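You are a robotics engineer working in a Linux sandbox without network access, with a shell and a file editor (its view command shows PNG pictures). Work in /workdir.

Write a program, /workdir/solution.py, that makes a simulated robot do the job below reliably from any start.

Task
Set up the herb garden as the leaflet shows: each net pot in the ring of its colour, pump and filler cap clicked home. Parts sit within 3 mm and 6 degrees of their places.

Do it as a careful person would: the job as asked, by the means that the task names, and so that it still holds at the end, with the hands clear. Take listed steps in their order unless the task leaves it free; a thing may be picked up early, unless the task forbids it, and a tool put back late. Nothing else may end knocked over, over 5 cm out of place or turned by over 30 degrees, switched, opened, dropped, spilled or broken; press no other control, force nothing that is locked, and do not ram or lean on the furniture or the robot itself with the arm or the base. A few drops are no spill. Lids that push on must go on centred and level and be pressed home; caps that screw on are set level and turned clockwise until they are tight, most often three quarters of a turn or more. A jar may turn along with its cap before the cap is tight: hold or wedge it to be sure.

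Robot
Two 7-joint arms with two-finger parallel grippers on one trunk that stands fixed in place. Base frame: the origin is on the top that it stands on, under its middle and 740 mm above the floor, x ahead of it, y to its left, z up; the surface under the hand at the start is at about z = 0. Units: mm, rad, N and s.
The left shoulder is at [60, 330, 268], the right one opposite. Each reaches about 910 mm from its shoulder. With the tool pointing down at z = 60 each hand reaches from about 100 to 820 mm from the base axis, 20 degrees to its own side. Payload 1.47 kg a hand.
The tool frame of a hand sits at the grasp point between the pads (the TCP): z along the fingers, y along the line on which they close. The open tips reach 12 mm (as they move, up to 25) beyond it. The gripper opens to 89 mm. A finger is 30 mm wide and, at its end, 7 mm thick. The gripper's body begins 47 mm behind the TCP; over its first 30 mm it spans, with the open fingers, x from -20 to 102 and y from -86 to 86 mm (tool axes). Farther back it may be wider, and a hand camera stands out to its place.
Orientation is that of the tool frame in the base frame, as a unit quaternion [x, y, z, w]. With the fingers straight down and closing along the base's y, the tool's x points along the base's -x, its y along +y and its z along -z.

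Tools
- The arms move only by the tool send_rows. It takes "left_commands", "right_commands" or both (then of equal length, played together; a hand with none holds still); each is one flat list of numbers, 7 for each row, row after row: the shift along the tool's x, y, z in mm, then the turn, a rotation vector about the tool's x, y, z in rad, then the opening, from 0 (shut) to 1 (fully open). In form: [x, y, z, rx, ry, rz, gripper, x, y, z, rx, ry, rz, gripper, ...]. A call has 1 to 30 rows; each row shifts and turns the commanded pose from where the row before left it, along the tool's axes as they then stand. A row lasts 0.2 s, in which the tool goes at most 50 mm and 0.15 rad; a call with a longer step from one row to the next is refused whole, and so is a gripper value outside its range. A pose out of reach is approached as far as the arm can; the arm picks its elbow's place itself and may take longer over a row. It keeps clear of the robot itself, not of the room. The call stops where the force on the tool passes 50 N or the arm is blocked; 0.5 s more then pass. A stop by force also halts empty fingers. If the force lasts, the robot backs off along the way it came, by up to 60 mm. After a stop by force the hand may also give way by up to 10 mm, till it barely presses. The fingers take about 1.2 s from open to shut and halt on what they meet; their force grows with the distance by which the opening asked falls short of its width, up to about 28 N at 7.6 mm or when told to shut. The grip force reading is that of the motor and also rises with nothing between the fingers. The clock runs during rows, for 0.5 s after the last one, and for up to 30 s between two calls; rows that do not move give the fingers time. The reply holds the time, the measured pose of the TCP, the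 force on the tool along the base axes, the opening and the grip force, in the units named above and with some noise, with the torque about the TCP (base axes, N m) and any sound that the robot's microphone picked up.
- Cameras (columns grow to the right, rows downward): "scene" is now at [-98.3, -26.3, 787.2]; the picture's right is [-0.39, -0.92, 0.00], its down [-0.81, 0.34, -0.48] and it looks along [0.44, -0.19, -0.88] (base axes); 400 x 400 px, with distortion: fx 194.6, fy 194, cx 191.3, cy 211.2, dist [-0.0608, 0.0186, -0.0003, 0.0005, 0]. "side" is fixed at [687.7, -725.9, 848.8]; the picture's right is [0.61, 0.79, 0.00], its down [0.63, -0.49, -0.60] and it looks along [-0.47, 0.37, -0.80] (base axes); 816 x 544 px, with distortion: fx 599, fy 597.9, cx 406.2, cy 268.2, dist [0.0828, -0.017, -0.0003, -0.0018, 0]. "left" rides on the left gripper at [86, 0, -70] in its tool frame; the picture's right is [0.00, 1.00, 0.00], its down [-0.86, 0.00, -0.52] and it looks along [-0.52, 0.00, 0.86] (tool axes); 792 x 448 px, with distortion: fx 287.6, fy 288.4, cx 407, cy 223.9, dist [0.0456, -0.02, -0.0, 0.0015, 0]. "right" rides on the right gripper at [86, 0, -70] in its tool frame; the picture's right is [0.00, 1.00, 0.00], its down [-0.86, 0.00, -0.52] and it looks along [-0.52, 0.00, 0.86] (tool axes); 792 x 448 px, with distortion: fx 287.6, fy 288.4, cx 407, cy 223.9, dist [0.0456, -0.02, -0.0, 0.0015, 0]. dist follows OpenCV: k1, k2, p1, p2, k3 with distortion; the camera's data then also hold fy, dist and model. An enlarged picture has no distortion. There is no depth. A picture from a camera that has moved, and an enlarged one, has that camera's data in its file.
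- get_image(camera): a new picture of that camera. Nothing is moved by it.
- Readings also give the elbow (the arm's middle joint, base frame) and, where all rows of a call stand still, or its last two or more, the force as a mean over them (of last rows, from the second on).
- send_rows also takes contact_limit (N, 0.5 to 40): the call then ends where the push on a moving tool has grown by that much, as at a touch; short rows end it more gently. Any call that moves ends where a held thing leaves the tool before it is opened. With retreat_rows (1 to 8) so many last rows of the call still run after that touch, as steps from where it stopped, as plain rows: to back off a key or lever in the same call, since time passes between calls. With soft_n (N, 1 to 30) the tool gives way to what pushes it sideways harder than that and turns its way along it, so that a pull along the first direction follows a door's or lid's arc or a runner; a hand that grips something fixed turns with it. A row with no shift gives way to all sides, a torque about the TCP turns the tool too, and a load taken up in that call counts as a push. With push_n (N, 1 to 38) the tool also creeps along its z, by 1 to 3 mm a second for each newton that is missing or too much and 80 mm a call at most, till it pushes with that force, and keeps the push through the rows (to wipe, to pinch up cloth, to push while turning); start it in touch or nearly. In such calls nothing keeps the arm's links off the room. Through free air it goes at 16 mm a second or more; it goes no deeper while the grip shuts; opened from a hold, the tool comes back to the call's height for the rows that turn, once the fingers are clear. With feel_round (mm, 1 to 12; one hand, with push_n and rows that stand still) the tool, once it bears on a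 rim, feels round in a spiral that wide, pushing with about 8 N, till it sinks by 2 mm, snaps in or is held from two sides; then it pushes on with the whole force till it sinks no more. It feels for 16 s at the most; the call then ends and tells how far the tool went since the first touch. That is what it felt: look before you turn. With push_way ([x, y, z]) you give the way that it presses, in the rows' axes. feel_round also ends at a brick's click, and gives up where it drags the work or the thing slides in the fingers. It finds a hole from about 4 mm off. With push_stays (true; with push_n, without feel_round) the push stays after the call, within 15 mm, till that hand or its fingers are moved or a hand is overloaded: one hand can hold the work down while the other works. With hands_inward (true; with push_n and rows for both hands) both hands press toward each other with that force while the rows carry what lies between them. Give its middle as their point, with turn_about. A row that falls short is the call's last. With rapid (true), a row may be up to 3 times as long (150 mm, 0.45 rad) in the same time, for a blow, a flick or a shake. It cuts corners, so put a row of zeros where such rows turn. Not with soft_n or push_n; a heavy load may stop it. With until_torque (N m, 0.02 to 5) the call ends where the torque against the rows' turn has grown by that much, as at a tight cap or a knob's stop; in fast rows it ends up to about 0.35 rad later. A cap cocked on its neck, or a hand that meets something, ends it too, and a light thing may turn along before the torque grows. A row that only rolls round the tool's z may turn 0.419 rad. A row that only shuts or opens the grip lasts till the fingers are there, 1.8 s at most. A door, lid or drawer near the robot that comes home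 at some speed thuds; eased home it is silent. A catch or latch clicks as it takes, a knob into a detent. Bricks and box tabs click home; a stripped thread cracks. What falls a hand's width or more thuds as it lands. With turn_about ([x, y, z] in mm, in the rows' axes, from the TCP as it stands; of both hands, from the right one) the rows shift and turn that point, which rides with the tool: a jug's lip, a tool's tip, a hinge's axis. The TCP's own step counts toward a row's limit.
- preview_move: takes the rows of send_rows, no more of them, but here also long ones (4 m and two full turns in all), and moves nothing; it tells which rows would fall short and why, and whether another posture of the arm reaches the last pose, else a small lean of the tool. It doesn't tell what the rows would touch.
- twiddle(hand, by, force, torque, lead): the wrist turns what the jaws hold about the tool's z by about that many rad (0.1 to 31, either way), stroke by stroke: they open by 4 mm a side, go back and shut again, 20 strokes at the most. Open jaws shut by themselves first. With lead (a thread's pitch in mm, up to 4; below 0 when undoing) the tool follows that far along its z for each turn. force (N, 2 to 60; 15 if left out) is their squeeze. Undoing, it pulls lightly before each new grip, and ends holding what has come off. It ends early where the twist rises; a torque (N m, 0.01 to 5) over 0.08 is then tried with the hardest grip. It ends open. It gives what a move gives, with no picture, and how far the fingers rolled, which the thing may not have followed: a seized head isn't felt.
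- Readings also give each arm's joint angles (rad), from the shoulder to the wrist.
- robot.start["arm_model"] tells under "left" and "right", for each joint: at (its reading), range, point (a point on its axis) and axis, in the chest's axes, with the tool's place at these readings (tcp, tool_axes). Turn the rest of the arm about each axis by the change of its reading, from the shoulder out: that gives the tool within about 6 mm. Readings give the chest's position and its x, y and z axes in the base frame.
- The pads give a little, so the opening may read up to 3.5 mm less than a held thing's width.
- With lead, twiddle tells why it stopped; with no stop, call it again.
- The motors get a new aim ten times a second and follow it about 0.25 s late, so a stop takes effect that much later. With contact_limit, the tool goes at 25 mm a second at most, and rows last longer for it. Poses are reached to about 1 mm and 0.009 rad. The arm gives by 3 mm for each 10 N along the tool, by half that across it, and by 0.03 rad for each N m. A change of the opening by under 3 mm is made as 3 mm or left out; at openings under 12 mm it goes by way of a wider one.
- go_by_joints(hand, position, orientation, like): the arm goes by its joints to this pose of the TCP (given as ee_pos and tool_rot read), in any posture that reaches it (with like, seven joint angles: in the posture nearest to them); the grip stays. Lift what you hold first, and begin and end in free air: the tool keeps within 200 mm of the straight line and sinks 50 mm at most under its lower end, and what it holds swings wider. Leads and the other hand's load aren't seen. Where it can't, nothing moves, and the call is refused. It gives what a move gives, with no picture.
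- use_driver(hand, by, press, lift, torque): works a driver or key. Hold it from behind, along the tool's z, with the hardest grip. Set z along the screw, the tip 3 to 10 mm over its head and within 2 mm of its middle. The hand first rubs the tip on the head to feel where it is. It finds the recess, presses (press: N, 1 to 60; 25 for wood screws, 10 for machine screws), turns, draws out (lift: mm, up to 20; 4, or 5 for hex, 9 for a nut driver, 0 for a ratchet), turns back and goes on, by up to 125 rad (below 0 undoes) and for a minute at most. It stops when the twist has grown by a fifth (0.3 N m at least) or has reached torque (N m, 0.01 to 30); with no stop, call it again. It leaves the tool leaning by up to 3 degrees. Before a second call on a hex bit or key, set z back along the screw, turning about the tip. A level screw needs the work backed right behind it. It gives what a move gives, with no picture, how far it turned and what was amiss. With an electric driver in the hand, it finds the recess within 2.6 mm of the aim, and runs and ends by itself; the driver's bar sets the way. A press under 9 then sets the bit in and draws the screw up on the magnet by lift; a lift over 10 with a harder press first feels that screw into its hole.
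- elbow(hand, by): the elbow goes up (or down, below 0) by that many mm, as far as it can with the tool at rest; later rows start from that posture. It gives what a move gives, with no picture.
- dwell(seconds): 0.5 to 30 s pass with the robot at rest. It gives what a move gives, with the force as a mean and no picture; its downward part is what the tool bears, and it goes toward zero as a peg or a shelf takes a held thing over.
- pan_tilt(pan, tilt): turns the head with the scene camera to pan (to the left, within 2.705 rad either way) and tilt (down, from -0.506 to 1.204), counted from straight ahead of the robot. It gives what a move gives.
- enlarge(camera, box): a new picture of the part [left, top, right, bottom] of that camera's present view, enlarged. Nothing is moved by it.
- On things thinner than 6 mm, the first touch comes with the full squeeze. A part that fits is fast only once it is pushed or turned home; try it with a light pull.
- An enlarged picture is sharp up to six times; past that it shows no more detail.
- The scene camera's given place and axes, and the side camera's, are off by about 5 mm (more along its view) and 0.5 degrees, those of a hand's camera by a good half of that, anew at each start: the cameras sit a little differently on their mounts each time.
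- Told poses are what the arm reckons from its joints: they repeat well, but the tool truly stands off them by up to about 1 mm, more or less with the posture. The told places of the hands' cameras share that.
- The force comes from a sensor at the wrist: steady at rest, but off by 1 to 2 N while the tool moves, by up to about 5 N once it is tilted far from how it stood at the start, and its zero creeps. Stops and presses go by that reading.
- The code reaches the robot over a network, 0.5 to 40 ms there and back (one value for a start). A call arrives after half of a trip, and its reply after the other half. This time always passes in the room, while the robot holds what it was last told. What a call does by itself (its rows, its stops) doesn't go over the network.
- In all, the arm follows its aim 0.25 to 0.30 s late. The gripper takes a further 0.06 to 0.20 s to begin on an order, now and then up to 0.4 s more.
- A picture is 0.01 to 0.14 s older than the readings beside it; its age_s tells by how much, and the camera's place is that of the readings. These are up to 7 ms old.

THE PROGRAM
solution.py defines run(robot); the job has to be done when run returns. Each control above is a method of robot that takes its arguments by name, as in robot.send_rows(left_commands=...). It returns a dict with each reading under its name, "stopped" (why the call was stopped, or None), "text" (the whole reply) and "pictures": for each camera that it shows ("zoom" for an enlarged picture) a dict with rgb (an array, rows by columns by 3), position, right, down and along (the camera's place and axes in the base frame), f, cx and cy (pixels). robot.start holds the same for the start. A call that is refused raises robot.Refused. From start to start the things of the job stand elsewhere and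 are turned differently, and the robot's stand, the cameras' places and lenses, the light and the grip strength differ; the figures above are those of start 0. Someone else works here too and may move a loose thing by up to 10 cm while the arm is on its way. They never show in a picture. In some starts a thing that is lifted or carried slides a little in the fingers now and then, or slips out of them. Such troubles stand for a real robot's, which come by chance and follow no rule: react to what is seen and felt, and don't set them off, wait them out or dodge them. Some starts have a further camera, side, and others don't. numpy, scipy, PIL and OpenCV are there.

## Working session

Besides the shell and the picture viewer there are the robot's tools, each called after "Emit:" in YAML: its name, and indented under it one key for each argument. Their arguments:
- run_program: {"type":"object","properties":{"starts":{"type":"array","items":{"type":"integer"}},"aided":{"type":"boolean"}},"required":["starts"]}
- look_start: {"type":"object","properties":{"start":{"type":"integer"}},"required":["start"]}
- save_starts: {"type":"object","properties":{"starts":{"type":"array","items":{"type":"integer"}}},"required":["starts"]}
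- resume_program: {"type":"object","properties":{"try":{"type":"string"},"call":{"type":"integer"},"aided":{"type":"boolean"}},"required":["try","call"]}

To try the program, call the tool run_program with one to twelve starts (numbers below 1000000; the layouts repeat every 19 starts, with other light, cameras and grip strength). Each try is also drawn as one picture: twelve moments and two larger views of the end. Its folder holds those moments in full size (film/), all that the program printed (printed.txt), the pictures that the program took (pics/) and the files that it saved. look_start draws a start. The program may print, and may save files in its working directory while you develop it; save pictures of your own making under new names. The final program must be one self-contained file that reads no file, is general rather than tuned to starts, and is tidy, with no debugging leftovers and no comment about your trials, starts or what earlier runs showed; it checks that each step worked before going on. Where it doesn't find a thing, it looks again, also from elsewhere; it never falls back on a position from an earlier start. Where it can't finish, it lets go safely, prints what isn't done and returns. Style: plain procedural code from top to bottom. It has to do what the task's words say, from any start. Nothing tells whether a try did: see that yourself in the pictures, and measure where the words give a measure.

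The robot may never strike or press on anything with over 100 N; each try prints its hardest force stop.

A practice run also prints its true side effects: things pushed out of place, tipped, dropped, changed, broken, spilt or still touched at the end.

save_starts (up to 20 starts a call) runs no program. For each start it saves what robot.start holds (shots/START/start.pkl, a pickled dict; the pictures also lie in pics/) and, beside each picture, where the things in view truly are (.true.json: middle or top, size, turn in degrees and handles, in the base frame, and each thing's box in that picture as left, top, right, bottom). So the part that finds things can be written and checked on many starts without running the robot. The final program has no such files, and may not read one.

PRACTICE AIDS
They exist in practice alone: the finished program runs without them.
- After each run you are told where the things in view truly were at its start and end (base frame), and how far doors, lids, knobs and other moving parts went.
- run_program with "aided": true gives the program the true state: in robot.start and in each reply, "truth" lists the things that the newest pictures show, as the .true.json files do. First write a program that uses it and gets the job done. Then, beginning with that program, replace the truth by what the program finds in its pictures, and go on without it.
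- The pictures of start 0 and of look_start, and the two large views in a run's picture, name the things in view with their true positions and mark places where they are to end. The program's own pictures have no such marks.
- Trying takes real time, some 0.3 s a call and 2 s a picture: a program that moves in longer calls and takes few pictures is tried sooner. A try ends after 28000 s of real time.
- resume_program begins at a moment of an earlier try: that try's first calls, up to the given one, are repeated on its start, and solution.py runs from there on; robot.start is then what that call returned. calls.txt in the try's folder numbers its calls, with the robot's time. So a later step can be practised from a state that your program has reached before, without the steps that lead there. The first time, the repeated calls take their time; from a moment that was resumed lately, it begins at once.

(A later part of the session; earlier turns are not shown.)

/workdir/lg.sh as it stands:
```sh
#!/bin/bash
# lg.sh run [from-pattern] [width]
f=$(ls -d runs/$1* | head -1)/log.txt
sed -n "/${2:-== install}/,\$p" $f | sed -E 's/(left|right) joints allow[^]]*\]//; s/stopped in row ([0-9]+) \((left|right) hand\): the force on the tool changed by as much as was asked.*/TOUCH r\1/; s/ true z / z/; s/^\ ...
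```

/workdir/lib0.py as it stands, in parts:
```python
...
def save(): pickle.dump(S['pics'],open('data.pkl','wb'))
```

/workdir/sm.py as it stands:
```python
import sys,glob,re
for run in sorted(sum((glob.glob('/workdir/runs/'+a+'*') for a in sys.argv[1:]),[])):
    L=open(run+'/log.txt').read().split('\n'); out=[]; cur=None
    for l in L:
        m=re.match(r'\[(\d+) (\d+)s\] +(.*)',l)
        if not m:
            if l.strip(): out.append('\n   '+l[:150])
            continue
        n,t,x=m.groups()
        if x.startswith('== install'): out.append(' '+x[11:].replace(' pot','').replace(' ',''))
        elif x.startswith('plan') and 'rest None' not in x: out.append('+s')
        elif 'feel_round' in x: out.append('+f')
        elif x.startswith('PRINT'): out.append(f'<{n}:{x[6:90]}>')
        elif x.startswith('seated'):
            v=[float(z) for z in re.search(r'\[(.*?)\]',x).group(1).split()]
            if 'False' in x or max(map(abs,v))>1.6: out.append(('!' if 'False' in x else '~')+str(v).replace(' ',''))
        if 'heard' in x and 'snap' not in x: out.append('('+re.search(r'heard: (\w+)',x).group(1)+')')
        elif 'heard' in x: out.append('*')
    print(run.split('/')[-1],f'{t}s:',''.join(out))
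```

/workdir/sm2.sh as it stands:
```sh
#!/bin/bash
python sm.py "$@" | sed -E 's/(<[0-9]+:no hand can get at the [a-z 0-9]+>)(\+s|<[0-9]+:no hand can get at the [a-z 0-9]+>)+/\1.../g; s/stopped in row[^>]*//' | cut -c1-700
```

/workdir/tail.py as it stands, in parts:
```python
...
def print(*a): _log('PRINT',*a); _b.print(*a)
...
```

Emit:
run_program:
  starts: [1,5,6,7,8,9,10,11]
  aided: true

```text
start 1: the program ran to its end; ended at 818 s after 633 calls; force stops 0; side effects: none; picture: runs/023_start1/film.png
truly, at the start (base frame, mm): red level float middle [442.0, -137.0, 43.0], turned 35.0 degrees; planting deck middle [236.0, 464.0, 32.0], turned -99.0 degrees; green net pot middle [258.0, -246.0, 30.0], turned 89.0 degrees; seed plug middle [395.0, -76.0, 35.0], turned -90.0 degrees; clear dome middle [320.0, -76.0, 26.0], turned -90.0 degrees; purple net pot middle [244.0, -94.0, 30.0], turned 11.0 degrees; seed plug middle [395.0, -152.0, 35.0], turned -90.0 degrees; clear dome middle [320.0, -152.0, 26.0], turned -90.0 degrees; yellow net pot middle [240.0, -304.0, 30.0], turned -90.0 degrees; seed plug middle [460.0, -278.0, 35.0], turned 149.0 degrees; clear dome middle [320.0, -228.0, 26.0], turned -90.0 degrees; orange net pot middle [181.0, 3.0, 22.0], turned 146.0 degrees; seed plug middle [473.0, -381.0, 13.0], turned 179.0 degrees; clear dome middle [350.0, -305.0, 26.0], turned -5.0 degrees; lamp post middle [413.0, 337.0, 93.0], turned -99.0 degrees; grow lamp middle [440.0, 483.0, 19.0], turned 17.0 degrees
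truly, at the end (base frame, mm): red level float middle [274.0, 220.0, 43.0], turned 13.0 degrees; planting deck middle [306.0, 121.0, 68.0], turned -90.0 degrees; green net pot middle [323.0, 206.0, 49.0], turned -170.0 degrees; seed plug middle [324.0, 95.0, 57.0], turned -53.0 degrees; clear dome middle [323.0, 150.0, 79.0], turned -60.0 degrees; purple net pot middle [323.0, 150.0, 49.0], turned 5.0 degrees; seed plug middle [324.0, 150.0, 57.0], turned -68.0 degrees; clear dome middle [323.0, 206.0, 79.0], turned -64.0 degrees; yellow net pot middle [323.0, 94.0, 49.0], turned -61.0 degrees; seed plug middle [324.0, 37.0, 57.0], turned -171.0 degrees; clear dome middle [323.0, 94.0, 79.0], turned -46.0 degrees; orange net pot middle [324.0, 38.0, 49.0], turned 135.0 degrees; seed plug middle [324.0, 206.0, 57.0], turned 20.0 degrees; clear dome middle [323.0, 38.0, 79.0], turned 56.0 degrees; lamp post middle [378.0, 120.0, 105.0], turned -90.0 degrees; grow lamp middle [345.0, 121.0, 184.0], turned -90.0 degrees
the fingers did not close on the pump
the pump is not where it was
the fingers met something on the way to the lamp
the fingers met something on the way to the lamp
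The herb garden is set up.

start 5: the program ran to its end; ended at 798 s after 664 calls; force stops 0; side effects: none; picture: runs/023_start5/film.png
truly, at the start (base frame, mm): red level float middle [400.0, -115.0, 43.0], turned 58.0 degrees; planting deck middle [217.0, 454.0, 32.0], turned -88.0 degrees; green net pot middle [190.0, -178.0, 30.0], turned -90.0 degrees; seed plug middle [345.0, -26.0, 35.0], turned -90.0 degrees; clear dome middle [270.0, -26.0, 26.0], turned -90.0 degrees; purple net pot middle [155.0, 61.0, 17.0], turned 29.0 degrees; seed plug middle [357.0, -77.0, 35.0], turned 93.0 degrees; clear dome middle [270.0, -102.0, 26.0], turned -90.0 degrees; yellow net pot middle [70.0, -216.0, 22.0], turned 134.0 degrees; seed plug middle [330.0, -156.0, 35.0], turned -143.0 degrees; clear dome middle [270.0, -178.0, 26.0], turned -90.0 degrees; orange net pot middle [174.0, -56.0, 30.0], turned 48.0 degrees; seed plug middle [415.0, -240.0, 35.0], turned 65.0 degrees; clear dome middle [218.0, -263.0, 26.0], turned -64.0 degrees; lamp post middle [415.0, 361.0, 93.0], turned -88.0 degrees; grow lamp middle [355.0, 459.0, 28.0], turned -88.0 degrees
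truly, at the end (base frame, mm): red level float middle [224.0, 270.0, 43.0], turned 109.0 degrees; planting deck middle [255.0, 170.0, 68.0], turned -90.0 degrees; green net pot middle [273.0, 254.0, 49.0], turned -140.0 degrees; seed plug middle [273.0, 86.0, 57.0], turned -61.0 degrees; clear dome middle [272.0, 254.0, 79.0], turned -91.0 degrees; purple net pot middle [273.0, 198.0, 49.0], turned 146.0 degrees; seed plug middle [272.0, 142.0, 57.0], turned 76.0 degrees; clear dome middle [272.0, 141.0, 79.0], turned -69.0 degrees; yellow net pot middle [273.0, 142.0, 49.0], turned 131.0 degrees; seed plug middle [273.0, 254.0, 57.0], turned -95.0 degrees; clear dome middle [273.0, 197.0, 79.0], turned -55.0 degrees; orange net pot middle [273.0, 86.0, 49.0], turned 36.0 degrees; seed plug middle [273.0, 198.0, 57.0], turned 128.0 degrees; clear dome middle [272.0, 86.0, 79.0], turned -29.0 degrees; lamp post middle [328.0, 170.0, 105.0], turned -90.0 degrees; grow lamp middle [295.0, 170.0, 184.0], turned -90.0 degrees
the deck does not go in
the fingers met something on the way to the green pot
the green pot is not where it was
The herb garden is set up.

start 6: the program ran to its end; ended at 912 s after 794 calls; force stops 0; side effects: none; picture: runs/023_start6/film.png
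truly, at the start (base frame, mm): red level float middle [480.0, -467.0, 43.0], turned -170.0 degrees; planting deck middle [253.0, 247.0, 32.0], turned -101.0 degrees; green net pot middle [127.0, -459.0, 22.0], turned -56.0 degrees; seed plug middle [395.0, -276.0, 35.0], turned -90.0 degrees; clear dome middle [451.0, -346.0, 26.0], turned 6.0 degrees; purple net pot middle [214.0, -273.0, 30.0], turned 125.0 degrees; seed plug middle [395.0, -352.0, 35.0], turned -90.0 degrees; clear dome middle [320.0, -352.0, 26.0], turned -90.0 degrees; yellow net pot middle [240.0, -504.0, 30.0], turned -90.0 degrees; seed plug middle [416.0, -454.0, 35.0], turned 76.0 degrees; clear dome middle [351.0, -428.0, 26.0], turned -34.0 degrees; orange net pot middle [160.0, -189.0, 22.0], turned -48.0 degrees; seed plug middle [351.0, -516.0, 35.0], turned -129.0 degrees; clear dome middle [490.0, -545.0, 23.0], turned 2.0 degrees; lamp post middle [426.0, 113.0, 93.0], turned -101.0 degrees; grow lamp middle [458.0, 202.0, 19.0], turned -16.0 degrees
truly, at the end (base frame, mm): red level float middle [275.0, 22.0, 43.0], turned -145.0 degrees; planting deck middle [305.0, -79.0, 68.0], turned -90.0 degrees; green net pot middle [324.0, 6.0, 49.0], turned 66.0 degrees; seed plug middle [323.0, -106.0, 57.0], turned -48.0 degrees; clear dome middle [324.0, 7.0, 79.0], turned 62.0 degrees; purple net pot middle [323.0, -50.0, 49.0], turned -147.0 degrees; seed plug middle [322.0, -162.0, 57.0], turned -57.0 degrees; clear dome middle [323.0, -49.0, 79.0], turned -28.0 degrees; yellow net pot middle [323.0, -106.0, 49.0], turned 39.0 degrees; seed plug middle [323.0, -49.0, 57.0], turned 140.0 degrees; clear dome middle [323.0, -106.0, 79.0], turned 53.0 degrees; orange net pot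 middle [323.0, -162.0, 49.0], turned -75.0 degrees; seed plug middle [324.0, 7.0, 57.0], turned -45.0 degrees; clear dome middle [322.0, -162.0, 79.0], turned 115.0 degrees; lamp post middle [378.0, -80.0, 105.0], turned 180.0 degrees; grow lamp middle [345.0, -80.0, 184.0], turned -90.0 degrees
the fingers did not close on the green pot
the green pot is not where it was
the left hand did not arrive (out of reach)
the left hand did not arrive (out of reach)
the left hand did not arrive (out of reach)
The herb garden is set up.

start 7: the program ran to its end; ended at 852 s after 656 calls; force stops 0; side effects: none; picture: runs/023_start7/film.png
truly, at the start (base frame, mm): red level float middle [465.0, -452.0, 43.0], turned -90.0 degrees; planting deck middle [275.0, 125.0, 32.0], turned -90.0 degrees; green net pot middle [240.0, -528.0, 30.0], turned -90.0 degrees; seed plug middle [395.0, -376.0, 35.0], turned -90.0 degrees; clear dome middle [311.0, -357.0, 26.0], turned 134.0 degrees; purple net pot middle [167.0, -367.0, 17.0], turned -105.0 degrees; seed plug middle [382.0, -423.0, 35.0], turned -66.0 degrees; clear dome middle [320.0, -452.0, 26.0], turned -90.0 degrees; yellow net pot middle [79.0, -572.0, 22.0], turned -164.0 degrees; seed plug middle [426.0, -511.0, 35.0], turned -115.0 degrees; clear dome middle [320.0, -528.0, 26.0], turned -90.0 degrees; orange net pot middle [45.0, -434.0, 22.0], turned -30.0 degrees; seed plug middle [432.0, -587.0, 35.0], turned -70.0 degrees; clear dome middle [320.0, -604.0, 26.0], turned -90.0 degrees; lamp post middle [470.0, 25.0, 93.0], turned -90.0 degrees; grow lamp middle [413.0, 125.0, 28.0], turned -90.0 degrees
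truly, at the end (base frame, mm): red level float middle [275.0, -79.0, 43.0], turned -77.0 degrees; planting deck middle [307.0, -179.0, 68.0], turned -90.0 degrees; green net pot middle [326.0, -94.0, 49.0], turned -53.0 degrees; seed plug middle [325.0, -95.0, 57.0], turned -99.0 degrees; clear dome middle [324.0, -262.0, 79.0], turned -97.0 degrees; purple net pot middle [325.0, -150.0, 49.0], turned -123.0 degrees; seed plug middle [325.0, -150.0, 57.0], turned 21.0 degrees; clear dome middle [325.0, -205.0, 79.0], turned -4.0 degrees; yellow net pot middle [325.0, -206.0, 49.0], turned -25.0 degrees; seed plug middle [324.0, -261.0, 57.0], turned -70.0 degrees; clear dome middle [325.0, -94.0, 79.0], turned -4.0 degrees; orange net pot middle [324.0, -262.0, 49.0], turned 165.0 degrees; seed plug middle [325.0, -205.0, 57.0], turned -9.0 degrees; clear dome middle [324.0, -150.0, 79.0], turned 0.0 degrees; lamp post middle [379.0, -180.0, 105.0], turned -90.0 degrees; grow lamp middle [345.0, -179.0, 184.0], turned -90.0 degrees
the plug 2 has slipped out
The herb garden is set up.

start 8: the program ran to its end; ended at 805 s after 700 calls; force stops 0; side effects: none; picture: runs/023_start8/film.png
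truly, at the start (base frame, mm): red level float middle [494.0, -480.0, 43.0], turned -74.0 degrees; planting deck middle [240.0, 155.0, 32.0], turned -99.0 degrees; green net pot middle [240.0, -546.0, 30.0], turned -21.0 degrees; seed plug middle [404.0, -409.0, 35.0], turned -176.0 degrees; clear dome middle [320.0, -376.0, 26.0], turned -90.0 degrees; purple net pot middle [240.0, -376.0, 30.0], turned -90.0 degrees; seed plug middle [395.0, -452.0, 35.0], turned -90.0 degrees; clear dome middle [320.0, -452.0, 26.0], turned -90.0 degrees; yellow net pot middle [80.0, -601.0, 22.0], turned -151.0 degrees; seed plug middle [395.0, -528.0, 35.0], turned -90.0 degrees; clear dome middle [320.0, -528.0, 26.0], turned -90.0 degrees; orange net pot middle [152.0, -458.0, 22.0], turned 63.0 degrees; seed plug middle [496.0, -613.0, 35.0], turned 166.0 degrees; clear dome middle [322.0, -614.0, 26.0], turned 96.0 degrees; lamp post middle [417.0, 26.0, 93.0], turned -99.0 degrees; grow lamp middle [502.0, 200.0, 14.0], turned -125.0 degrees
truly, at the end (base frame, mm): red level float middle [276.0, -81.0, 43.0], turned -60.0 degrees; planting deck middle [307.0, -181.0, 68.0], turned -90.0 degrees; green net pot middle [326.0, -96.0, 49.0], turned 30.0 degrees; seed plug middle [327.0, -96.0, 57.0], turned -43.0 degrees; clear dome middle [327.0, -96.0, 79.0], turned 13.0 degrees; purple net pot middle [327.0, -152.0, 49.0], turned 16.0 degrees; seed plug middle [327.0, -152.0, 57.0], turned -21.0 degrees; clear dome middle [327.0, -152.0, 79.0], turned 13.0 degrees; yellow net pot middle [327.0, -208.0, 49.0], turned 22.0 degrees; seed plug middle [327.0, -264.0, 57.0], turned -48.0 degrees; clear dome middle [326.0, -208.0, 79.0], turned 9.0 degrees; orange net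 pot middle [326.0, -264.0, 49.0], turned -148.0 degrees; seed plug middle [327.0, -208.0, 57.0], turned -143.0 degrees; clear dome middle [327.0, -264.0, 79.0], turned -149.0 degrees; lamp post middle [379.0, -180.0, 105.0], turned -180.0 degrees; grow lamp middle [346.0, -181.0, 184.0], turned -90.0 degrees
the lamp cannot be put in from this grip
the lamp cannot be put in from this grip
the lamp cannot be put in from this grip
the lamp cannot be put in from this grip
the lamp cannot be put in from this grip
the lamp cannot be put in from this grip
the fingers met something on the way to the lamp
the lamp cannot be put in from this grip
The herb garden is set up.

start 9: the program ran to its end; ended at 667 s after 536 calls; force stops 0; side effects: none; picture: runs/023_start9/film.png
truly, at the start (base frame, mm): red level float middle [423.0, -427.0, 43.0], turned -33.0 degrees; planting deck middle [248.0, 162.0, 32.0], turned -102.0 degrees; green net pot middle [121.0, -545.0, 22.0], turned 128.0 degrees; seed plug middle [456.0, -515.0, 35.0], turned -25.0 degrees; clear dome middle [320.0, -376.0, 26.0], turned -90.0 degrees; purple net pot middle [202.0, -302.0, 22.0], turned -45.0 degrees; seed plug middle [466.0, -577.0, 35.0], turned 38.0 degrees; clear dome middle [320.0, -452.0, 26.0], turned -90.0 degrees; yellow net pot middle [240.0, -604.0, 30.0], turned -90.0 degrees; seed plug middle [395.0, -528.0, 35.0], turned -90.0 degrees; clear dome middle [329.0, -533.0, 26.0], turned 171.0 degrees; orange net pot middle [172.0, -466.0, 22.0], turned -171.0 degrees; seed plug middle [395.0, -604.0, 35.0], turned -90.0 degrees; clear dome middle [320.0, -604.0, 26.0], turned -90.0 degrees; lamp post middle [417.0, 23.0, 93.0], turned -102.0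 degrees; grow lamp middle [438.0, 192.0, 28.0], turned -70.0 degrees
truly, at the end (base frame, mm): red level float middle [274.0, -81.0, 43.0], turned -20.0 degrees; planting deck middle [305.0, -182.0, 68.0], turned -90.0 degrees; green net pot middle [323.0, -99.0, 49.0], turned -151.0 degrees; seed plug middle [322.0, -266.0, 57.0], turned 32.0 degrees; clear dome middle [323.0, -99.0, 79.0], turned 1.0 degrees; purple net pot middle [323.0, -155.0, 49.0], turned -2.0 degrees; seed plug middle [323.0, -99.0, 57.0], turned 143.0 degrees; clear dome middle [323.0, -211.0, 79.0], turned 5.0 degrees; yellow net pot middle [323.0, -210.0, 49.0], turned -14.0 degrees; seed plug middle [323.0, -211.0, 57.0], turned -54.0 degrees; clear dome middle [323.0, -267.0, 79.0], turned -76.0 degrees; orange net pot middle [322.0, -267.0, 49.0], turned -70.0 degrees; seed plug middle [324.0, -155.0, 57.0], turned -20.0 degrees; clear dome middle [323.0, -155.0, 79.0], turned 29.0 degrees; lamp post middle [377.0, -181.0, 105.0], turned 180.0 degrees; grow lamp middle [344.0, -181.0, 184.0], turned -90.0 degrees
the fingers met something on the way to the lamp
The herb garden is set up.

start 10: the program ran to its end; ended at 335 s after 714 calls; force stops 0; side effects: none; picture: runs/023_start10/film.png
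truly, at the start (base frame, mm): red level float middle [322.0, -67.0, 43.0], turned 170.0 degrees; planting deck middle [198.0, 514.0, 32.0], turned -97.0 degrees; green net pot middle [89.0, -183.0, 22.0], turned 69.0 degrees; seed plug middle [345.0, -26.0, 35.0], turned -90.0 degrees; clear dome middle [270.0, -26.0, 26.0], turned -90.0 degrees; purple net pot middle [180.0, -46.0, 30.0], turned 90.0 degrees; seed plug middle [429.0, -163.0, 35.0], turned -65.0 degrees; clear dome middle [270.0, -102.0, 26.0], turned -90.0 degrees; yellow net pot middle [190.0, -254.0, 30.0], turned -90.0 degrees; seed plug middle [327.0, -154.0, 35.0], turned 69.0 degrees; clear dome middle [270.0, -178.0, 26.0], turned -90.0 degrees; orange net pot middle [135.0, 52.0, 22.0], turned -68.0 degrees; seed plug middle [417.0, -273.0, 35.0], turned -48.0 degrees; clear dome middle [291.0, -282.0, 26.0], turned 78.0 degrees; lamp post middle [379.0, 389.0, 93.0], turned -97.0 degrees; grow lamp middle [407.0, 552.0, 28.0], turned -108.0 degrees
truly, at the end (base frame, mm): red level float middle [225.0, 270.0, 43.0], turned -165.0 degrees; planting deck middle [257.0, 169.0, 68.0], turned -90.0 degrees; green net pot middle [89.0, -181.0, 22.0], turned 71.0 degrees; seed plug middle [345.0, -26.0, 35.0], turned -90.0 degrees; clear dome middle [270.0, -26.0, 26.0], turned -90.0 degrees; purple net pot middle [180.0, -46.0, 30.0], turned 90.0 degrees; seed plug middle [429.0, -163.0, 35.0], turned -65.0 degrees; clear dome middle [270.0, -102.0, 26.0], turned -90.0 degrees; yellow net pot middle [190.0, -254.0, 30.0], turned -90.0 degrees; seed plug middle [327.0, -154.0, 35.0], turned 69.0 degrees; clear dome middle [270.0, -178.0, 26.0], turned -90.0 degrees; orange net pot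 middle [135.0, 52.0, 22.0], turned -68.0 degrees; seed plug middle [417.0, -273.0, 35.0], turned -48.0 degrees; clear dome middle [291.0, -282.0, 26.0], turned 78.0 degrees; lamp post middle [379.0, 389.0, 93.0], turned -97.0 degrees; grow lamp middle [407.0, 552.0, 28.0], turned -107.0 degrees
the left hand has no free way
the left hand did not arrive (out of reach)
the left hand has no free way
the left hand has no free way
the left hand has no free way
the left hand has no free way
the left hand has no free way
the left hand has no free way
the left hand has no free way
the left hand has no free way
the left hand has no free way
the left hand has no free way
the left hand has no free way
the green pot could not be fitted
the left hand has no free way
Not done: post, yellow pot, orange pot, green pot, purple pot, plug 1, plug 2, plug 3, plug 4, cap, lamp, dome 1, dome 2, dome 3, dome 4

start 11: the program ran to its end; ended at 859 s after 708 calls; force stops 0; side effects: none; picture: runs/023_start11/film.png
truly, at the start (base frame, mm): red level float middle [465.0, -152.0, 43.0], turned -90.0 degrees; planting deck middle [240.0, 454.0, 32.0], turned -100.0 degrees; green net pot middle [148.0, -228.0, 22.0], turned -76.0 degrees; seed plug middle [395.0, -76.0, 35.0], turned -90.0 degrees; clear dome middle [320.0, -76.0, 26.0], turned -90.0 degrees; purple net pot middle [169.0, -89.0, 17.0], turned 61.0 degrees; seed plug middle [395.0, -152.0, 35.0], turned -90.0 degrees; clear dome middle [320.0, -152.0, 26.0], turned -90.0 degrees; yellow net pot middle [240.0, -304.0, 30.0], turned -90.0 degrees; seed plug middle [395.0, -228.0, 35.0], turned -90.0 degrees; clear dome middle [320.0, -228.0, 26.0], turned -90.0 degrees; orange net pot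 middle [168.0, -1.0, 22.0], turned -6.0 degrees; seed plug middle [464.0, -285.0, 35.0], turned -67.0 degrees; clear dome middle [324.0, -327.0, 26.0], turned 166.0 degrees; lamp post middle [415.0, 322.0, 93.0], turned -100.0 degrees; grow lamp middle [415.0, 486.0, 29.0], turned -67.0 degrees
truly, at the end (base frame, mm): red level float middle [275.0, 221.0, 43.0], turned -1.0 degrees; planting deck middle [307.0, 121.0, 68.0], turned -90.0 degrees; green net pot middle [326.0, 205.0, 49.0], turned -110.0 degrees; seed plug middle [327.0, 93.0, 57.0], turned -108.0 degrees; clear dome middle [327.0, 93.0, 79.0], turned -94.0 degrees; purple net pot middle [326.0, 148.0, 49.0], turned -28.0 degrees; seed plug middle [326.0, 149.0, 57.0], turned -82.0 degrees; clear dome middle [326.0, 148.0, 79.0], turned -100.0 degrees; yellow net pot middle [326.0, 92.0, 49.0], turned -13.0 degrees; seed plug middle [326.0, 205.0, 57.0], turned -74.0 degrees; clear dome middle [326.0, 205.0, 79.0], turned -77.0 degrees; orange net pot middle [326.0, 36.0, 49.0], turned 24.0 degrees; seed plug middle [326.0, 37.0, 57.0], turned -25.0 degrees; clear dome middle [325.0, 35.0, 79.0], turned -176.0 degrees; lamp post middle [378.0, 121.0, 105.0], turned -90.0 degrees; grow lamp middle [345.0, 122.0, 184.0], turned -90.0 degrees
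The herb garden is set up.
```

```bash
cd /workdir && ./sm2.sh 023; python - <<'E'
from PIL import Image
im=Image.open('start0/pics/000_side.png'); print(im.size)
im.resize((im.width*3//2,im.height*3//2),Image.LANCZOS).save('pics/a.png')
E
```

```text
023_start1 818s:  float pump+s<130:the fingers did not close on the pump>+s<145:the pump is not where it was>+s+s* float? deck green purple yellow orange plug1+s plug2 plug3 plug4 dome1 dome2 dome3 dome4~[-1.7,0.4,-0.3] cap* post dome1? dome2? dome3?~[-1.7,0.8,-0.2] dome4? lamp<601:the fingers met something on the way to the lamp><610:the fingers met something on the way to the lamp><633:The herb garden is set up.>
023_start10 295s:  float pump* float? deck green+s<237:the left hand has no free way><246:the left hand did not arrive (out of reach)><285:the left hand has no free way><324:the left hand has no free way><363:the left hand has no free way><402:the left hand has no free way><441:the left hand has no free way><480:the left hand has no free way><519:the left hand has no free way><558:the left hand has no free way><597:the left hand has no free way><636:the left hand has no free way><675:the left hand has no free way><675:the green pot could not be fitted><714:the left hand has no free way><714:Not done: post, yellow pot, orange pot, green pot, purple pot, plug 1, plug 2, plug >
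023_start11 859s:  float pump* float? deck![1.0,0.4,4.7] green+s purple+s yellow orange plug1 plug2 plug3 plug4 dome1 dome2 dome3~[2.0,0.3,-0.2] dome4 cap* post dome1?~[1.7,0.1,0.1] dome2? dome3?~[2.1,0.5,-0.3] dome4?![-0.8,4.1,-1.9] lamp<708:The herb garden is set up.>
023_start5 798s:  float pump* float? deck<237:the deck does not go in> green<274:the fingers met something on the way to the green pot><279:the green pot is not where it was> purple+s yellow+s orange plug1 plug2 plug3 plug4 dome1 dome2 dome3 dome4 cap* post dome1? dome2?~[-1.8,0.7,-1.1] dome3?~[-3.0,0.9,-1.2] dome4? lamp<664:The herb garden is set up.>
023_start6 912s:  float pump+s+s* float? deck green+s<216:the fingers did not close on the green pot>+s<225:the green pot is not where it was>+s purple<383:the left hand did not arrive (out of reach)>+s<399:the left hand did not arrive (out of reach)>+s<415:the left hand did not arrive (out of reach)>+s yellow orange plug1 plug2 plug3 plug4 dome1 dome2~[-0.4,1.7,-0.1] dome3 dome4 cap* post dome1?~[0.1,1.9,-0.0] dome2?~[-0.7,1.8,-0.2] dome3?~[0.1,1.7,0.0] dome4? lamp<794:The herb garden is set up.>
023_start7 852s:  float pump+s* float? deck green purple+s+s yellow orange+s plug1 plug2<358:the plug 2 has slipped out>+s plug3 plug4 dome1 dome2 dome3 dome4 cap* post dome1? dome2?![-2.2,0.3,-0.9] dome3?~[-0.5,1.8,-0.1] dome4? lamp<656:The herb garden is set up.>
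023_start8 805s:  float pump+s+s* float? deck green purple yellow orange+s plug1 plug2 plug3 plug4 dome1 dome2~[1.9,0.5,0.0] dome3 dome4~[1.8,0.3,-0.1] cap* post dome1? dome2?~[2.2,0.3,0.0] dome3? dome4?~[2.0,-0.2,0.0] lamp<537:the lamp cannot be put in from this grip><554:the lamp cannot be put in from this grip><571:the lamp cannot be put in from this grip><588:the lamp cannot be put in from this grip><605:the lamp cannot be put in from this grip><622:the lamp cannot be put in from this grip><641:the fingers met something on the way to the lamp><651:the lamp cannot be put in from this grip><700:The herb garden is set up.>
023_start9 667s:  float pump+s* float? deck green purple+s yellow orange plug1~[-1.1,-2.1,0.4] plug2 plug3 plug4~[-2.2,-1.3,0.4] dome1 dome2 dome3 dome4 cap* post dome1? dome2? dome3? dome4?~[-0.1,-1.9,-0.1] lamp<510:the fingers met something on the way to the lamp><536:The herb garden is set up.>
(816, 544)
```

View /workdir/pics/a.png

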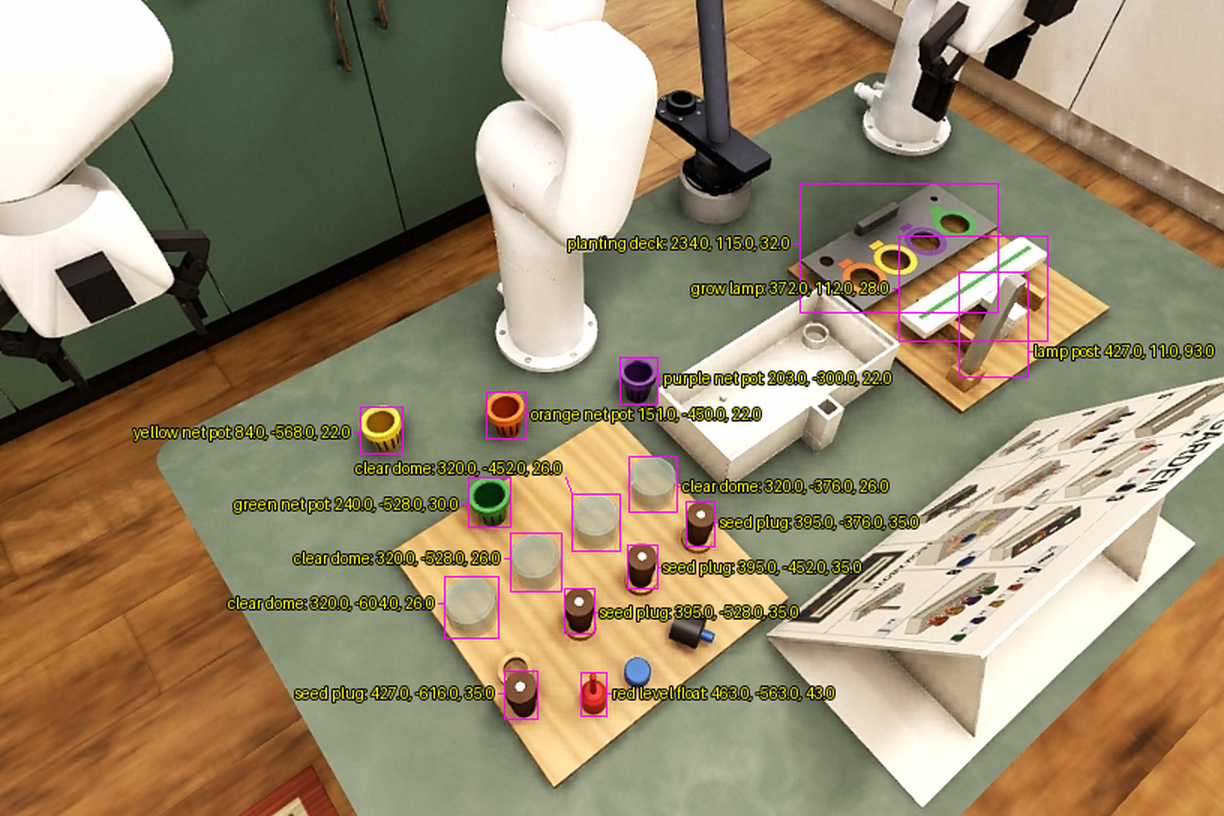

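```bash
cd /workdir && ./lg.sh 023_start10 'install green' 250 | sed -n 1,50p | awk '{k=$0; sub(/^[0-9]+ /,"",k); if(k!=p) print; p=k}' | head -40
```

```text
213 == install green pot
214 preview fall short: row 4, 5, 6, 7, 8, 9, 10, 11, 12, 13, 14, 15 (row 4: the arm would meet the other arm; short by 44.0 mm and 0.227 rad;
215 preview fall short: row 5, 6, 7, 8, 9, 10, 11, 12, 13, 14, 15, 16 (row 5: the arm would meet the other arm; short by 45.0 mm and 0.244 rad
216 preview fall short: row 7, 8, 9, 10, 11, 12, 13, 14, 15, 16, 17, 18 (row 7: the arm would meet the other arm; short by 44.0 mm and 0.401 r
217 preview fall short: row 8, 9, 10, 11, 12, 13, 14, 15, 16, 17, 18, 19 (row 8: the arm would meet the other arm; short by 44.0 mm and 0.436 
218 preview fall short: row 4, 5, 6, 7, 8, 9, 10, 11, 12, 13, 14, 15 (row 4: the arm would meet the other arm; short by 44.0 mm and 0.227 rad;
219 preview fall short: row 5, 6, 7, 8, 9, 10, 11, 12, 13, 14, 15, 16 (row 5: the arm would meet the other arm; short by 45.0 mm and 0.244 rad
220 preview fall short: row 7, 8, 9, 10, 11, 12, 13, 14, 15, 16, 17, 18 (row 7: the arm would meet the other arm; short by 44.0 mm and 0.401 r
221 preview fall short: row 8, 9, 10, 11, 12, 13, 14, 15, 16, 17, 18, 19 (row 8: the arm would meet the other arm; short by 44.0 mm and 0.436 
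223 plan green pot [90.7, -183.2, 0.0] yaw 0.0 lean 0.0 -> left w 42 pitch 0.30 polar [507.66, -1.52, 58.04, 0.33, 0.1, -0.28] rest [540.0, 560.0, 0.0] yaw -150.0 lean 0.0 4.0s
227 v45 green pot e0.93 m1.67 [88.5, -181.1, -0.4] yaw 112.0 lean 3.2 | err [-0.0, 0.7, -0.5] z[0.0, 44.0] tilt 0
230 jaws 38.0 -> 41.2 17.8
232 preview fall short: row 1, 2, 3, 4, 5, 6, 7 (row 1: the arm would meet the other arm; short by 133.0 mm and 0.0 rad; another posture of th
233 preview fall short: row 1, 2, 3, 4, 5, 6, 7, 8 (row 1: the arm would meet the other arm; short by 133.0 mm and 0.0 rad; another posture of
234 preview fall short: row 1, 2, 3, 4, 5, 6, 7 (row 1: the arm would meet the other arm; short by 133.0 mm and 0.122 rad; another posture of 
235 preview fall short: row 1, 2, 3, 4, 5, 6, 7, 8, 9 (row 1: the arm would meet the other arm; short by 95.0 mm and 0.0 rad; another posture 
236 preview fall short: row 1, 2, 3, 4, 5, 6, 7, 8, 9, 10 (row 1: the arm would meet the other arm; short by 95.0 mm and 0.0 rad; another post
237 preview fall short: row 1, 2, 3, 4, 5, 6, 7, 8, 9 (row 1: the arm would meet the other arm; short by 95.0 mm and 0.07 rad; another posture
237 !! travel the left hand has no free way
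237 PRINT the left hand has no free way
240 v46 in hand e0.93 d [ 0.3 -0.3 -1.3] [ 2. 66. -0.] | err [0.6, -1.1, 0.3] z[30.0, 74.0] tilt 0
242 lower off [-0.34 -0.31  1.68] F [0.2, -0.1, 0.7] 
244 rows {} pos [82.8, -169.2, 123.3] F [0.3, -0.1, 0.1] w 58.0 | left hand out of reach, approached as far as the arm can: row 4 (row 4: the arm would meet the other arm; short by 4.0 mm and 0.0 rad) 
245 rows {} pos [82.9, -169.4, 123.2] F [0.1, -0.2, 0.0] w 58.0 | left hand out of reach, approached as far as the arm can: row 1 (row 1: the arm would meet the other arm; short by 4.0 mm and 0.0 rad) 
246 rows {} pos [82.9, -169.4, 123.2] F [0.1, -0.1, 0.0] w 58.0 | left hand out of reach, approached as far as the arm can: row 1 (row 1: the arm would meet the other arm; short by 4.0 mm and 0.0 rad) 
246 PRINT the left hand did not arrive (out of reach)
247 preview fall short: row 2, 3, 4 (row 2: the arm would meet the other arm; short by 140.0 mm and 0.14 rad; another posture of the arm reach
248 preview fall short: row 2, 3, 4, 5 (row 2: the arm would meet the other arm; short by 0.0 mm and 0.122 rad; another posture of the arm rea
249 preview fall short: row 1, 2, 3, 4 (row 1: the arm would meet the other arm; short by 0.0 mm and 0.122 rad; another posture of the arm rea
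250 preview fall short: row 1, 2, 3, 4 (row 1: the arm would meet the other arm; short by 25.0 mm and 0.0 rad; another posture of the arm reac
251 preview fall short: row 1, 2, 3, 4, 5 (row 1: the arm would meet the other arm; short by 25.0 mm and 0.0 rad; another posture of the arm r
252 preview fall short: row 1, 2, 3, 4 (row 1: the arm would meet the other arm; short by 25.0 mm and 0.175 rad; another posture of the arm re
253 preview fall short: row 1, 2, 3, 4 (row 1: the arm would meet the other arm; short by 50.0 mm and 0.0 rad; another posture of the arm reac
254 preview fall short: row 1, 2, 3, 4, 5 (row 1: the arm would meet the other arm; short by 50.0 mm and 0.0 rad; another posture of the arm r
255 preview fall short: row 1, 2, 3, 4 (row 1: the arm would meet the other arm; short by 50.0 mm and 0.175 rad; another posture of the arm re
256 preview fall short: row 1, 2, 3, 4, 5 (row 1: the arm would meet the other arm; short by 75.0 mm and 0.0 rad; another posture of the arm r
257 preview fall short: row 1, 2, 3, 4, 5, 6 (row 1: the arm would meet the other arm; short by 75.0 mm and 0.0 rad; another posture of the ar
258 preview fall short: row 1, 2, 3, 4, 5 (row 1: the arm would meet the other arm; short by 75.0 mm and 0.175 rad; another posture of the arm
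259 preview fall short: row 1, 2, 3, 4, 5 (row 1: the arm would meet the other arm; short by 100.0 mm and 0.0 rad; another posture of the arm 
260 preview fall short: row 1, 2, 3, 4, 5, 6 (row 1: the arm would meet the other arm; short by 100.0 mm and 0.0 rad; another posture of the a
```

```bash
cd /workdir && ./lg.sh 023_start6 'install purple' 250 | sed -n 1,22p; echo; ./lg.sh 023_start8 'install lamp' 220 | sed -n 1,16p;  ./lg.sh 023_start8 'install lamp' 220 | tail -28
```

```text
375 == install purple pot
380 plan purple pot [214.3, -272.3, 8.0] yaw 0.0 lean 0.0 -> left w 42 pitch 0.00 polar [621.73, -1.32, 67.07, -0.26, 0.0, 0.0] rest None 2.6s
383 rows {} pos [408.1, -118.3, 179.2] F [-0.3, 0.2, -0.1] w 58.0 | left hand out of reach, approached as far as the arm can: row 2 (row 2: joint 1 at its end (1 is at the shoulder); short by 25.0 mm and 0.035 rad) 
383 !! travel the left hand did not arrive (out of reach)
383 PRINT the left hand did not arrive (out of reach)
384 preview fall short: row 1, 2, 3, 4, 5, 6, 7, 8, 9, 10, 11, 12, 13 (row 1: joint 1 at its end (1 is at the shoulder); short by 123.0 mm and
385 preview fall short: row 1, 2, 3, 4, 5, 6, 7, 8, 9, 10, 11, 12, 13 (row 1: joint 1 at its end (1 is at the shoulder); short by 123.0 mm and
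386 preview fall short: row 1, 2, 3, 4, 5, 6, 7, 8, 9, 10, 11, 12, 13 (row 1: joint 1 at its end (1 is at the shoulder); short by 123.0 mm and
387 preview fall short: row 1, 2, 3, 4, 5, 6, 7, 8, 9, 10, 11, 12, 13 (row 1: joint 1 at its end (1 is at the shoulder); short by 123.0 mm and
391 preview fall short: row 6, 7, 8, 9, 10, 11, 12, 13 (row 6: the arm would meet the robot's body; short by 14.0 mm and 0.0 rad; another post
392 preview fall short: row 6, 7, 8, 9, 10, 11, 12, 13 (row 6: the arm would meet the robot's body; short by 13.0 mm and 0.0 rad; another post
393 preview fall short: row 6, 7, 8, 9, 10, 11, 12, 13 (row 6: the arm would meet the robot's body; short by 13.0 mm and 0.0 rad; another post
394 preview fall short: row 6, 7, 8, 9, 10, 11, 12, 13 (row 6: the arm would meet the robot's body; short by 13.0 mm and 0.0 rad; another post
396 plan purple pot [214.3, -272.3, 8.0] yaw 89.5 lean 0.0 -> left w 42 pitch 0.30 polar [614.91, -1.32, 66.04, 0.01, 0.0, -0.3] rest [450.0, 410.0, 0.0] yaw 180.0 lean 0.0 8.2s
399 rows {} pos [309.9, -182.9, 156.4] F [-0.3, -0.4, -0.5] w 58.0 | left hand out of reach, approached as far as the arm can: row 3 (row 3: joint 1 at its end (1 is at the shoulder); short by 6.0 mm and 0.0 rad) 
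399 !! travel the left hand did not arrive (out of reach)
399 PRINT the left hand did not arrive (out of reach)
400 preview fall short: row 1, 2, 3, 4, 5, 6, 7, 8, 9, 10, 11, 12 (row 1: joint 1 at its end (1 is at the shoulder); short by 132.0 mm and 0.2
401 preview fall short: row 1, 2, 3, 4, 5, 6, 7, 8, 9, 10, 11, 12, 13 (row 1: joint 1 at its end (1 is at the shoulder); short by 65.0 mm and 
402 preview fall short: row 1, 2, 3, 4, 5, 6, 7, 8, 9, 10, 11, 12 (row 1: joint 1 at its end (1 is at the shoulder); short by 132.0 mm and 0.3
403 preview fall short: row 1, 2, 3, 4, 5, 6, 7, 8, 9, 10, 11, 12 (row 1: joint 1 at its end (1 is at the shoulder); short by 132.0 mm and 0.4
407 preview fall short: row 6, 7, 8, 9, 10, 11, 12, 13 (row 6: the arm would meet the robot's body; short by 14.0 mm and 0.0 rad; another post

525 == install lamp
529 plan lamp [525.0, 183.3, 39.5] yaw -34.5 lean 12.4 -> left w 24.6 pitch 0.00 polar [469.45, -0.29, 46.91, -0.31, -0.07, -0.21] rest None 0.9s
532 v94 lamp e0.72 m1.70 [523.9, 184.4, 40.3] yaw -34.4 lean 15.5 | err [1.0, -1.3, -0.5] z[-15.0, 43.0] tilt 14
535 jaws 14.6 -> 24.8 27.6
537 preview fall short: row 4, 5, 6, 7, 8, 9, 10, 11, 12, 13, 14, 15 (row 4: joint 1 at its end (1 is at the shoulder); short by 81.0 mm and 0
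537 PRINT the lamp cannot be put in from this grip
540 v95 in hand e0.60 d [-1.5 -1.4 -0.2] [ 3. -7. -5.] | err [0.6, -0.8, -0.6] z[14.0, 73.0] tilt 14
542 lower off [ 0.16 -0.44 -0.16] F [-0.6, 0.0, 0.2] 
546 plan lamp [524.1, 184.1, 40.1] yaw -34.2 lean 15.6 -> left w 24.6 pitch 0.00 polar [467.94, -0.29, 46.47, -0.3, -0.08, -0.26] rest None 1.0s
549 v96 lamp e0.70 m1.68 [524.8, 182.5, 40.1] yaw -34.2 lean 15.5 | err [0.8, -1.3, -0.6] z[-15.0, 43.0] tilt 14
552 jaws 14.6 -> 25.1 28.0
554 preview fall short: row 4, 5, 6, 7, 8, 9, 10, 11, 12, 13, 14, 15 (row 4: joint 1 at its end (1 is at the shoulder); short by 80.0 mm and 0
554 PRINT the lamp cannot be put in from this grip
557 v97 in hand e0.61 d [-1.3 -0.5 -0.5] [ 0. -6.  3.] | err [1.0, -0.7, -0.1] z[14.0, 72.0] tilt 14
559 lower off [-0.33 -0.39  0.06] F [-1.3, 0.3, 1.1] 
563 plan lamp [524.5, 182.0, 40.2] yaw -34.4 lean 15.5 -> left w 24.6 pitch 0.00 polar [468.93, -0.3, 46.51, -0.3, -0.08, -0.26] rest None 1.0s
643 plan lamp [529.5, 173.2, 39.2] yaw -34.0 lean 14.6 -> left w 24.6 pitch 0.00 polar [476.44, -0.31, 45.9, -0.28, -0.07, -0.24] rest None 0.9s
646 v107 lamp e0.72 m1.70 [534.4, 171.3, 40.0] yaw -34.0 lean 15.4 | err [0.4, -1.4, -0.7] z[-15.0, 43.0] tilt 14
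649 jaws 14.6 -> 25.1 28.4
651 preview fall short: row 4, 5, 6, 7, 8, 9, 10, 11, 12, 13, 14, 15 (row 4: joint 1 at its end (1 is at the shoulder); short by 83.0 mm and 0
651 PRINT the lamp cannot be put in from this grip
654 v108 in hand e0.62 d [-1.6 -0.6 -0.6] [ 1. -4. -1.] | err [0.5, -0.5, 0.2] z[15.0, 74.0] tilt 14
656 lower off [-0.41  0.17  0.34] F [-0.6, -0.1, 0.9] 
660 preview fall short: row 4, 5, 6, 7, 8, 9, 10, 11, 12, 13, 14, 15 (row 4: joint 1 at its end (1 is at the shoulder); short by 79.0 mm and 0
662 preview fall short: row 4, 5, 6, 7, 8, 9, 10, 11, 12, 13, 14, 15 (row 4: joint 1 at its end (1 is at the shoulder); short by 80.0 mm and 0
664 preview fall short: row 4, 5, 6, 7, 8, 9, 10, 11, 12, 13, 14, 15 (row 4: joint 1 at its end (1 is at the shoulder); short by 81.0 mm and 0
666 preview fall short: row 4, 5, 6, 7, 8, 9, 10, 11, 12, 13, 14, 15 (row 4: joint 1 at its end (1 is at the shoulder); short by 95.0 mm and 0
668 preview fall short: row 4, 5, 6, 7, 8, 9, 10, 11, 12, 13, 14, 15 (row 4: joint 1 at its end (1 is at the shoulder); short by 96.0 mm and 0
670 preview fall short: row 4, 5, 6, 7, 8, 9, 10, 11, 12, 13, 14, 15 (row 4: joint 1 at its end (1 is at the shoulder); short by 70.0 mm and 0
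672 preview fall short: row 4, 5, 6, 7, 8, 9, 10, 11, 12, 13, 14, 15 (row 4: joint 1 at its end (1 is at the shoulder); short by 107.0 mm and 
674 preview fall short: row 4, 5, 6, 7, 8, 9, 10, 11, 12, 13, 14, 15 (row 4: joint 1 at its end (1 is at the shoulder); short by 99.0 mm and 0
679 plan lamp [534.1, 171.6, 40.3] yaw -33.9 lean 15.4 -> right w 24.6 pitch 0.00 polar [687.2, 0.84, 46.68, -1.43, -0.27, -0.04] rest None 1.0s
683 v109 lamp e0.68 m1.64 [535.7, 170.1, 40.7] yaw -34.1 lean 15.1 | err [1.5, -0.6, 0.1] z[-15.0, 43.0] tilt 14
686 jaws 14.6 -> 25.1 26.6
691 v110 in hand e0.57 d [-0.7 -0.6 -0.3] [  2. -30.  -1.] | err [1.2, -1.1, 0.0] z[212.0, 252.0] tilt 1
691 v110 tank e0.85 m1.85 [307.9, -180.6, -0.4] yaw 0.1 lean 0.0 
691 v110 post e0.69 m1.69 [380.5, -180.5, 19.7] yaw 0.4 lean 0.2 | err [0.5, -0.7, -0.3] z[20.0, 190.0] tilt 0
695 lower off [0.57 0.4  0.18] F [-0.1, 0.2, 0.1] 
698 v111 tank e0.90 m1.90 [307.9, -180.7, -0.5] yaw 0.1 lean 0.0 
698 v111 post e0.89 m1.89 [380.6, -180.6, 19.5] yaw 0.1 lean 0.6 | err [0.7, -0.9, -0.5] z[20.0, 190.0] tilt 1
698 v111 lamp e0.66 m1.64 [377.4, -181.4, 204.6] yaw 0.2 lean 3.3 | err [0.9, -0.4, -0.1] z[163.0, 205.0] tilt 2
698 v111 lamp e0.72 m1.69 [377.0, -181.4, 204.6] yaw 0.1 lean 3.8 | err [0.7, -0.3, -0.5] z[163.0, 205.0] tilt 2
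698 seated lamp True [-0.4 -0.2 -0.3] lean 3.3
700 PRINT The herb garden is set up.
```

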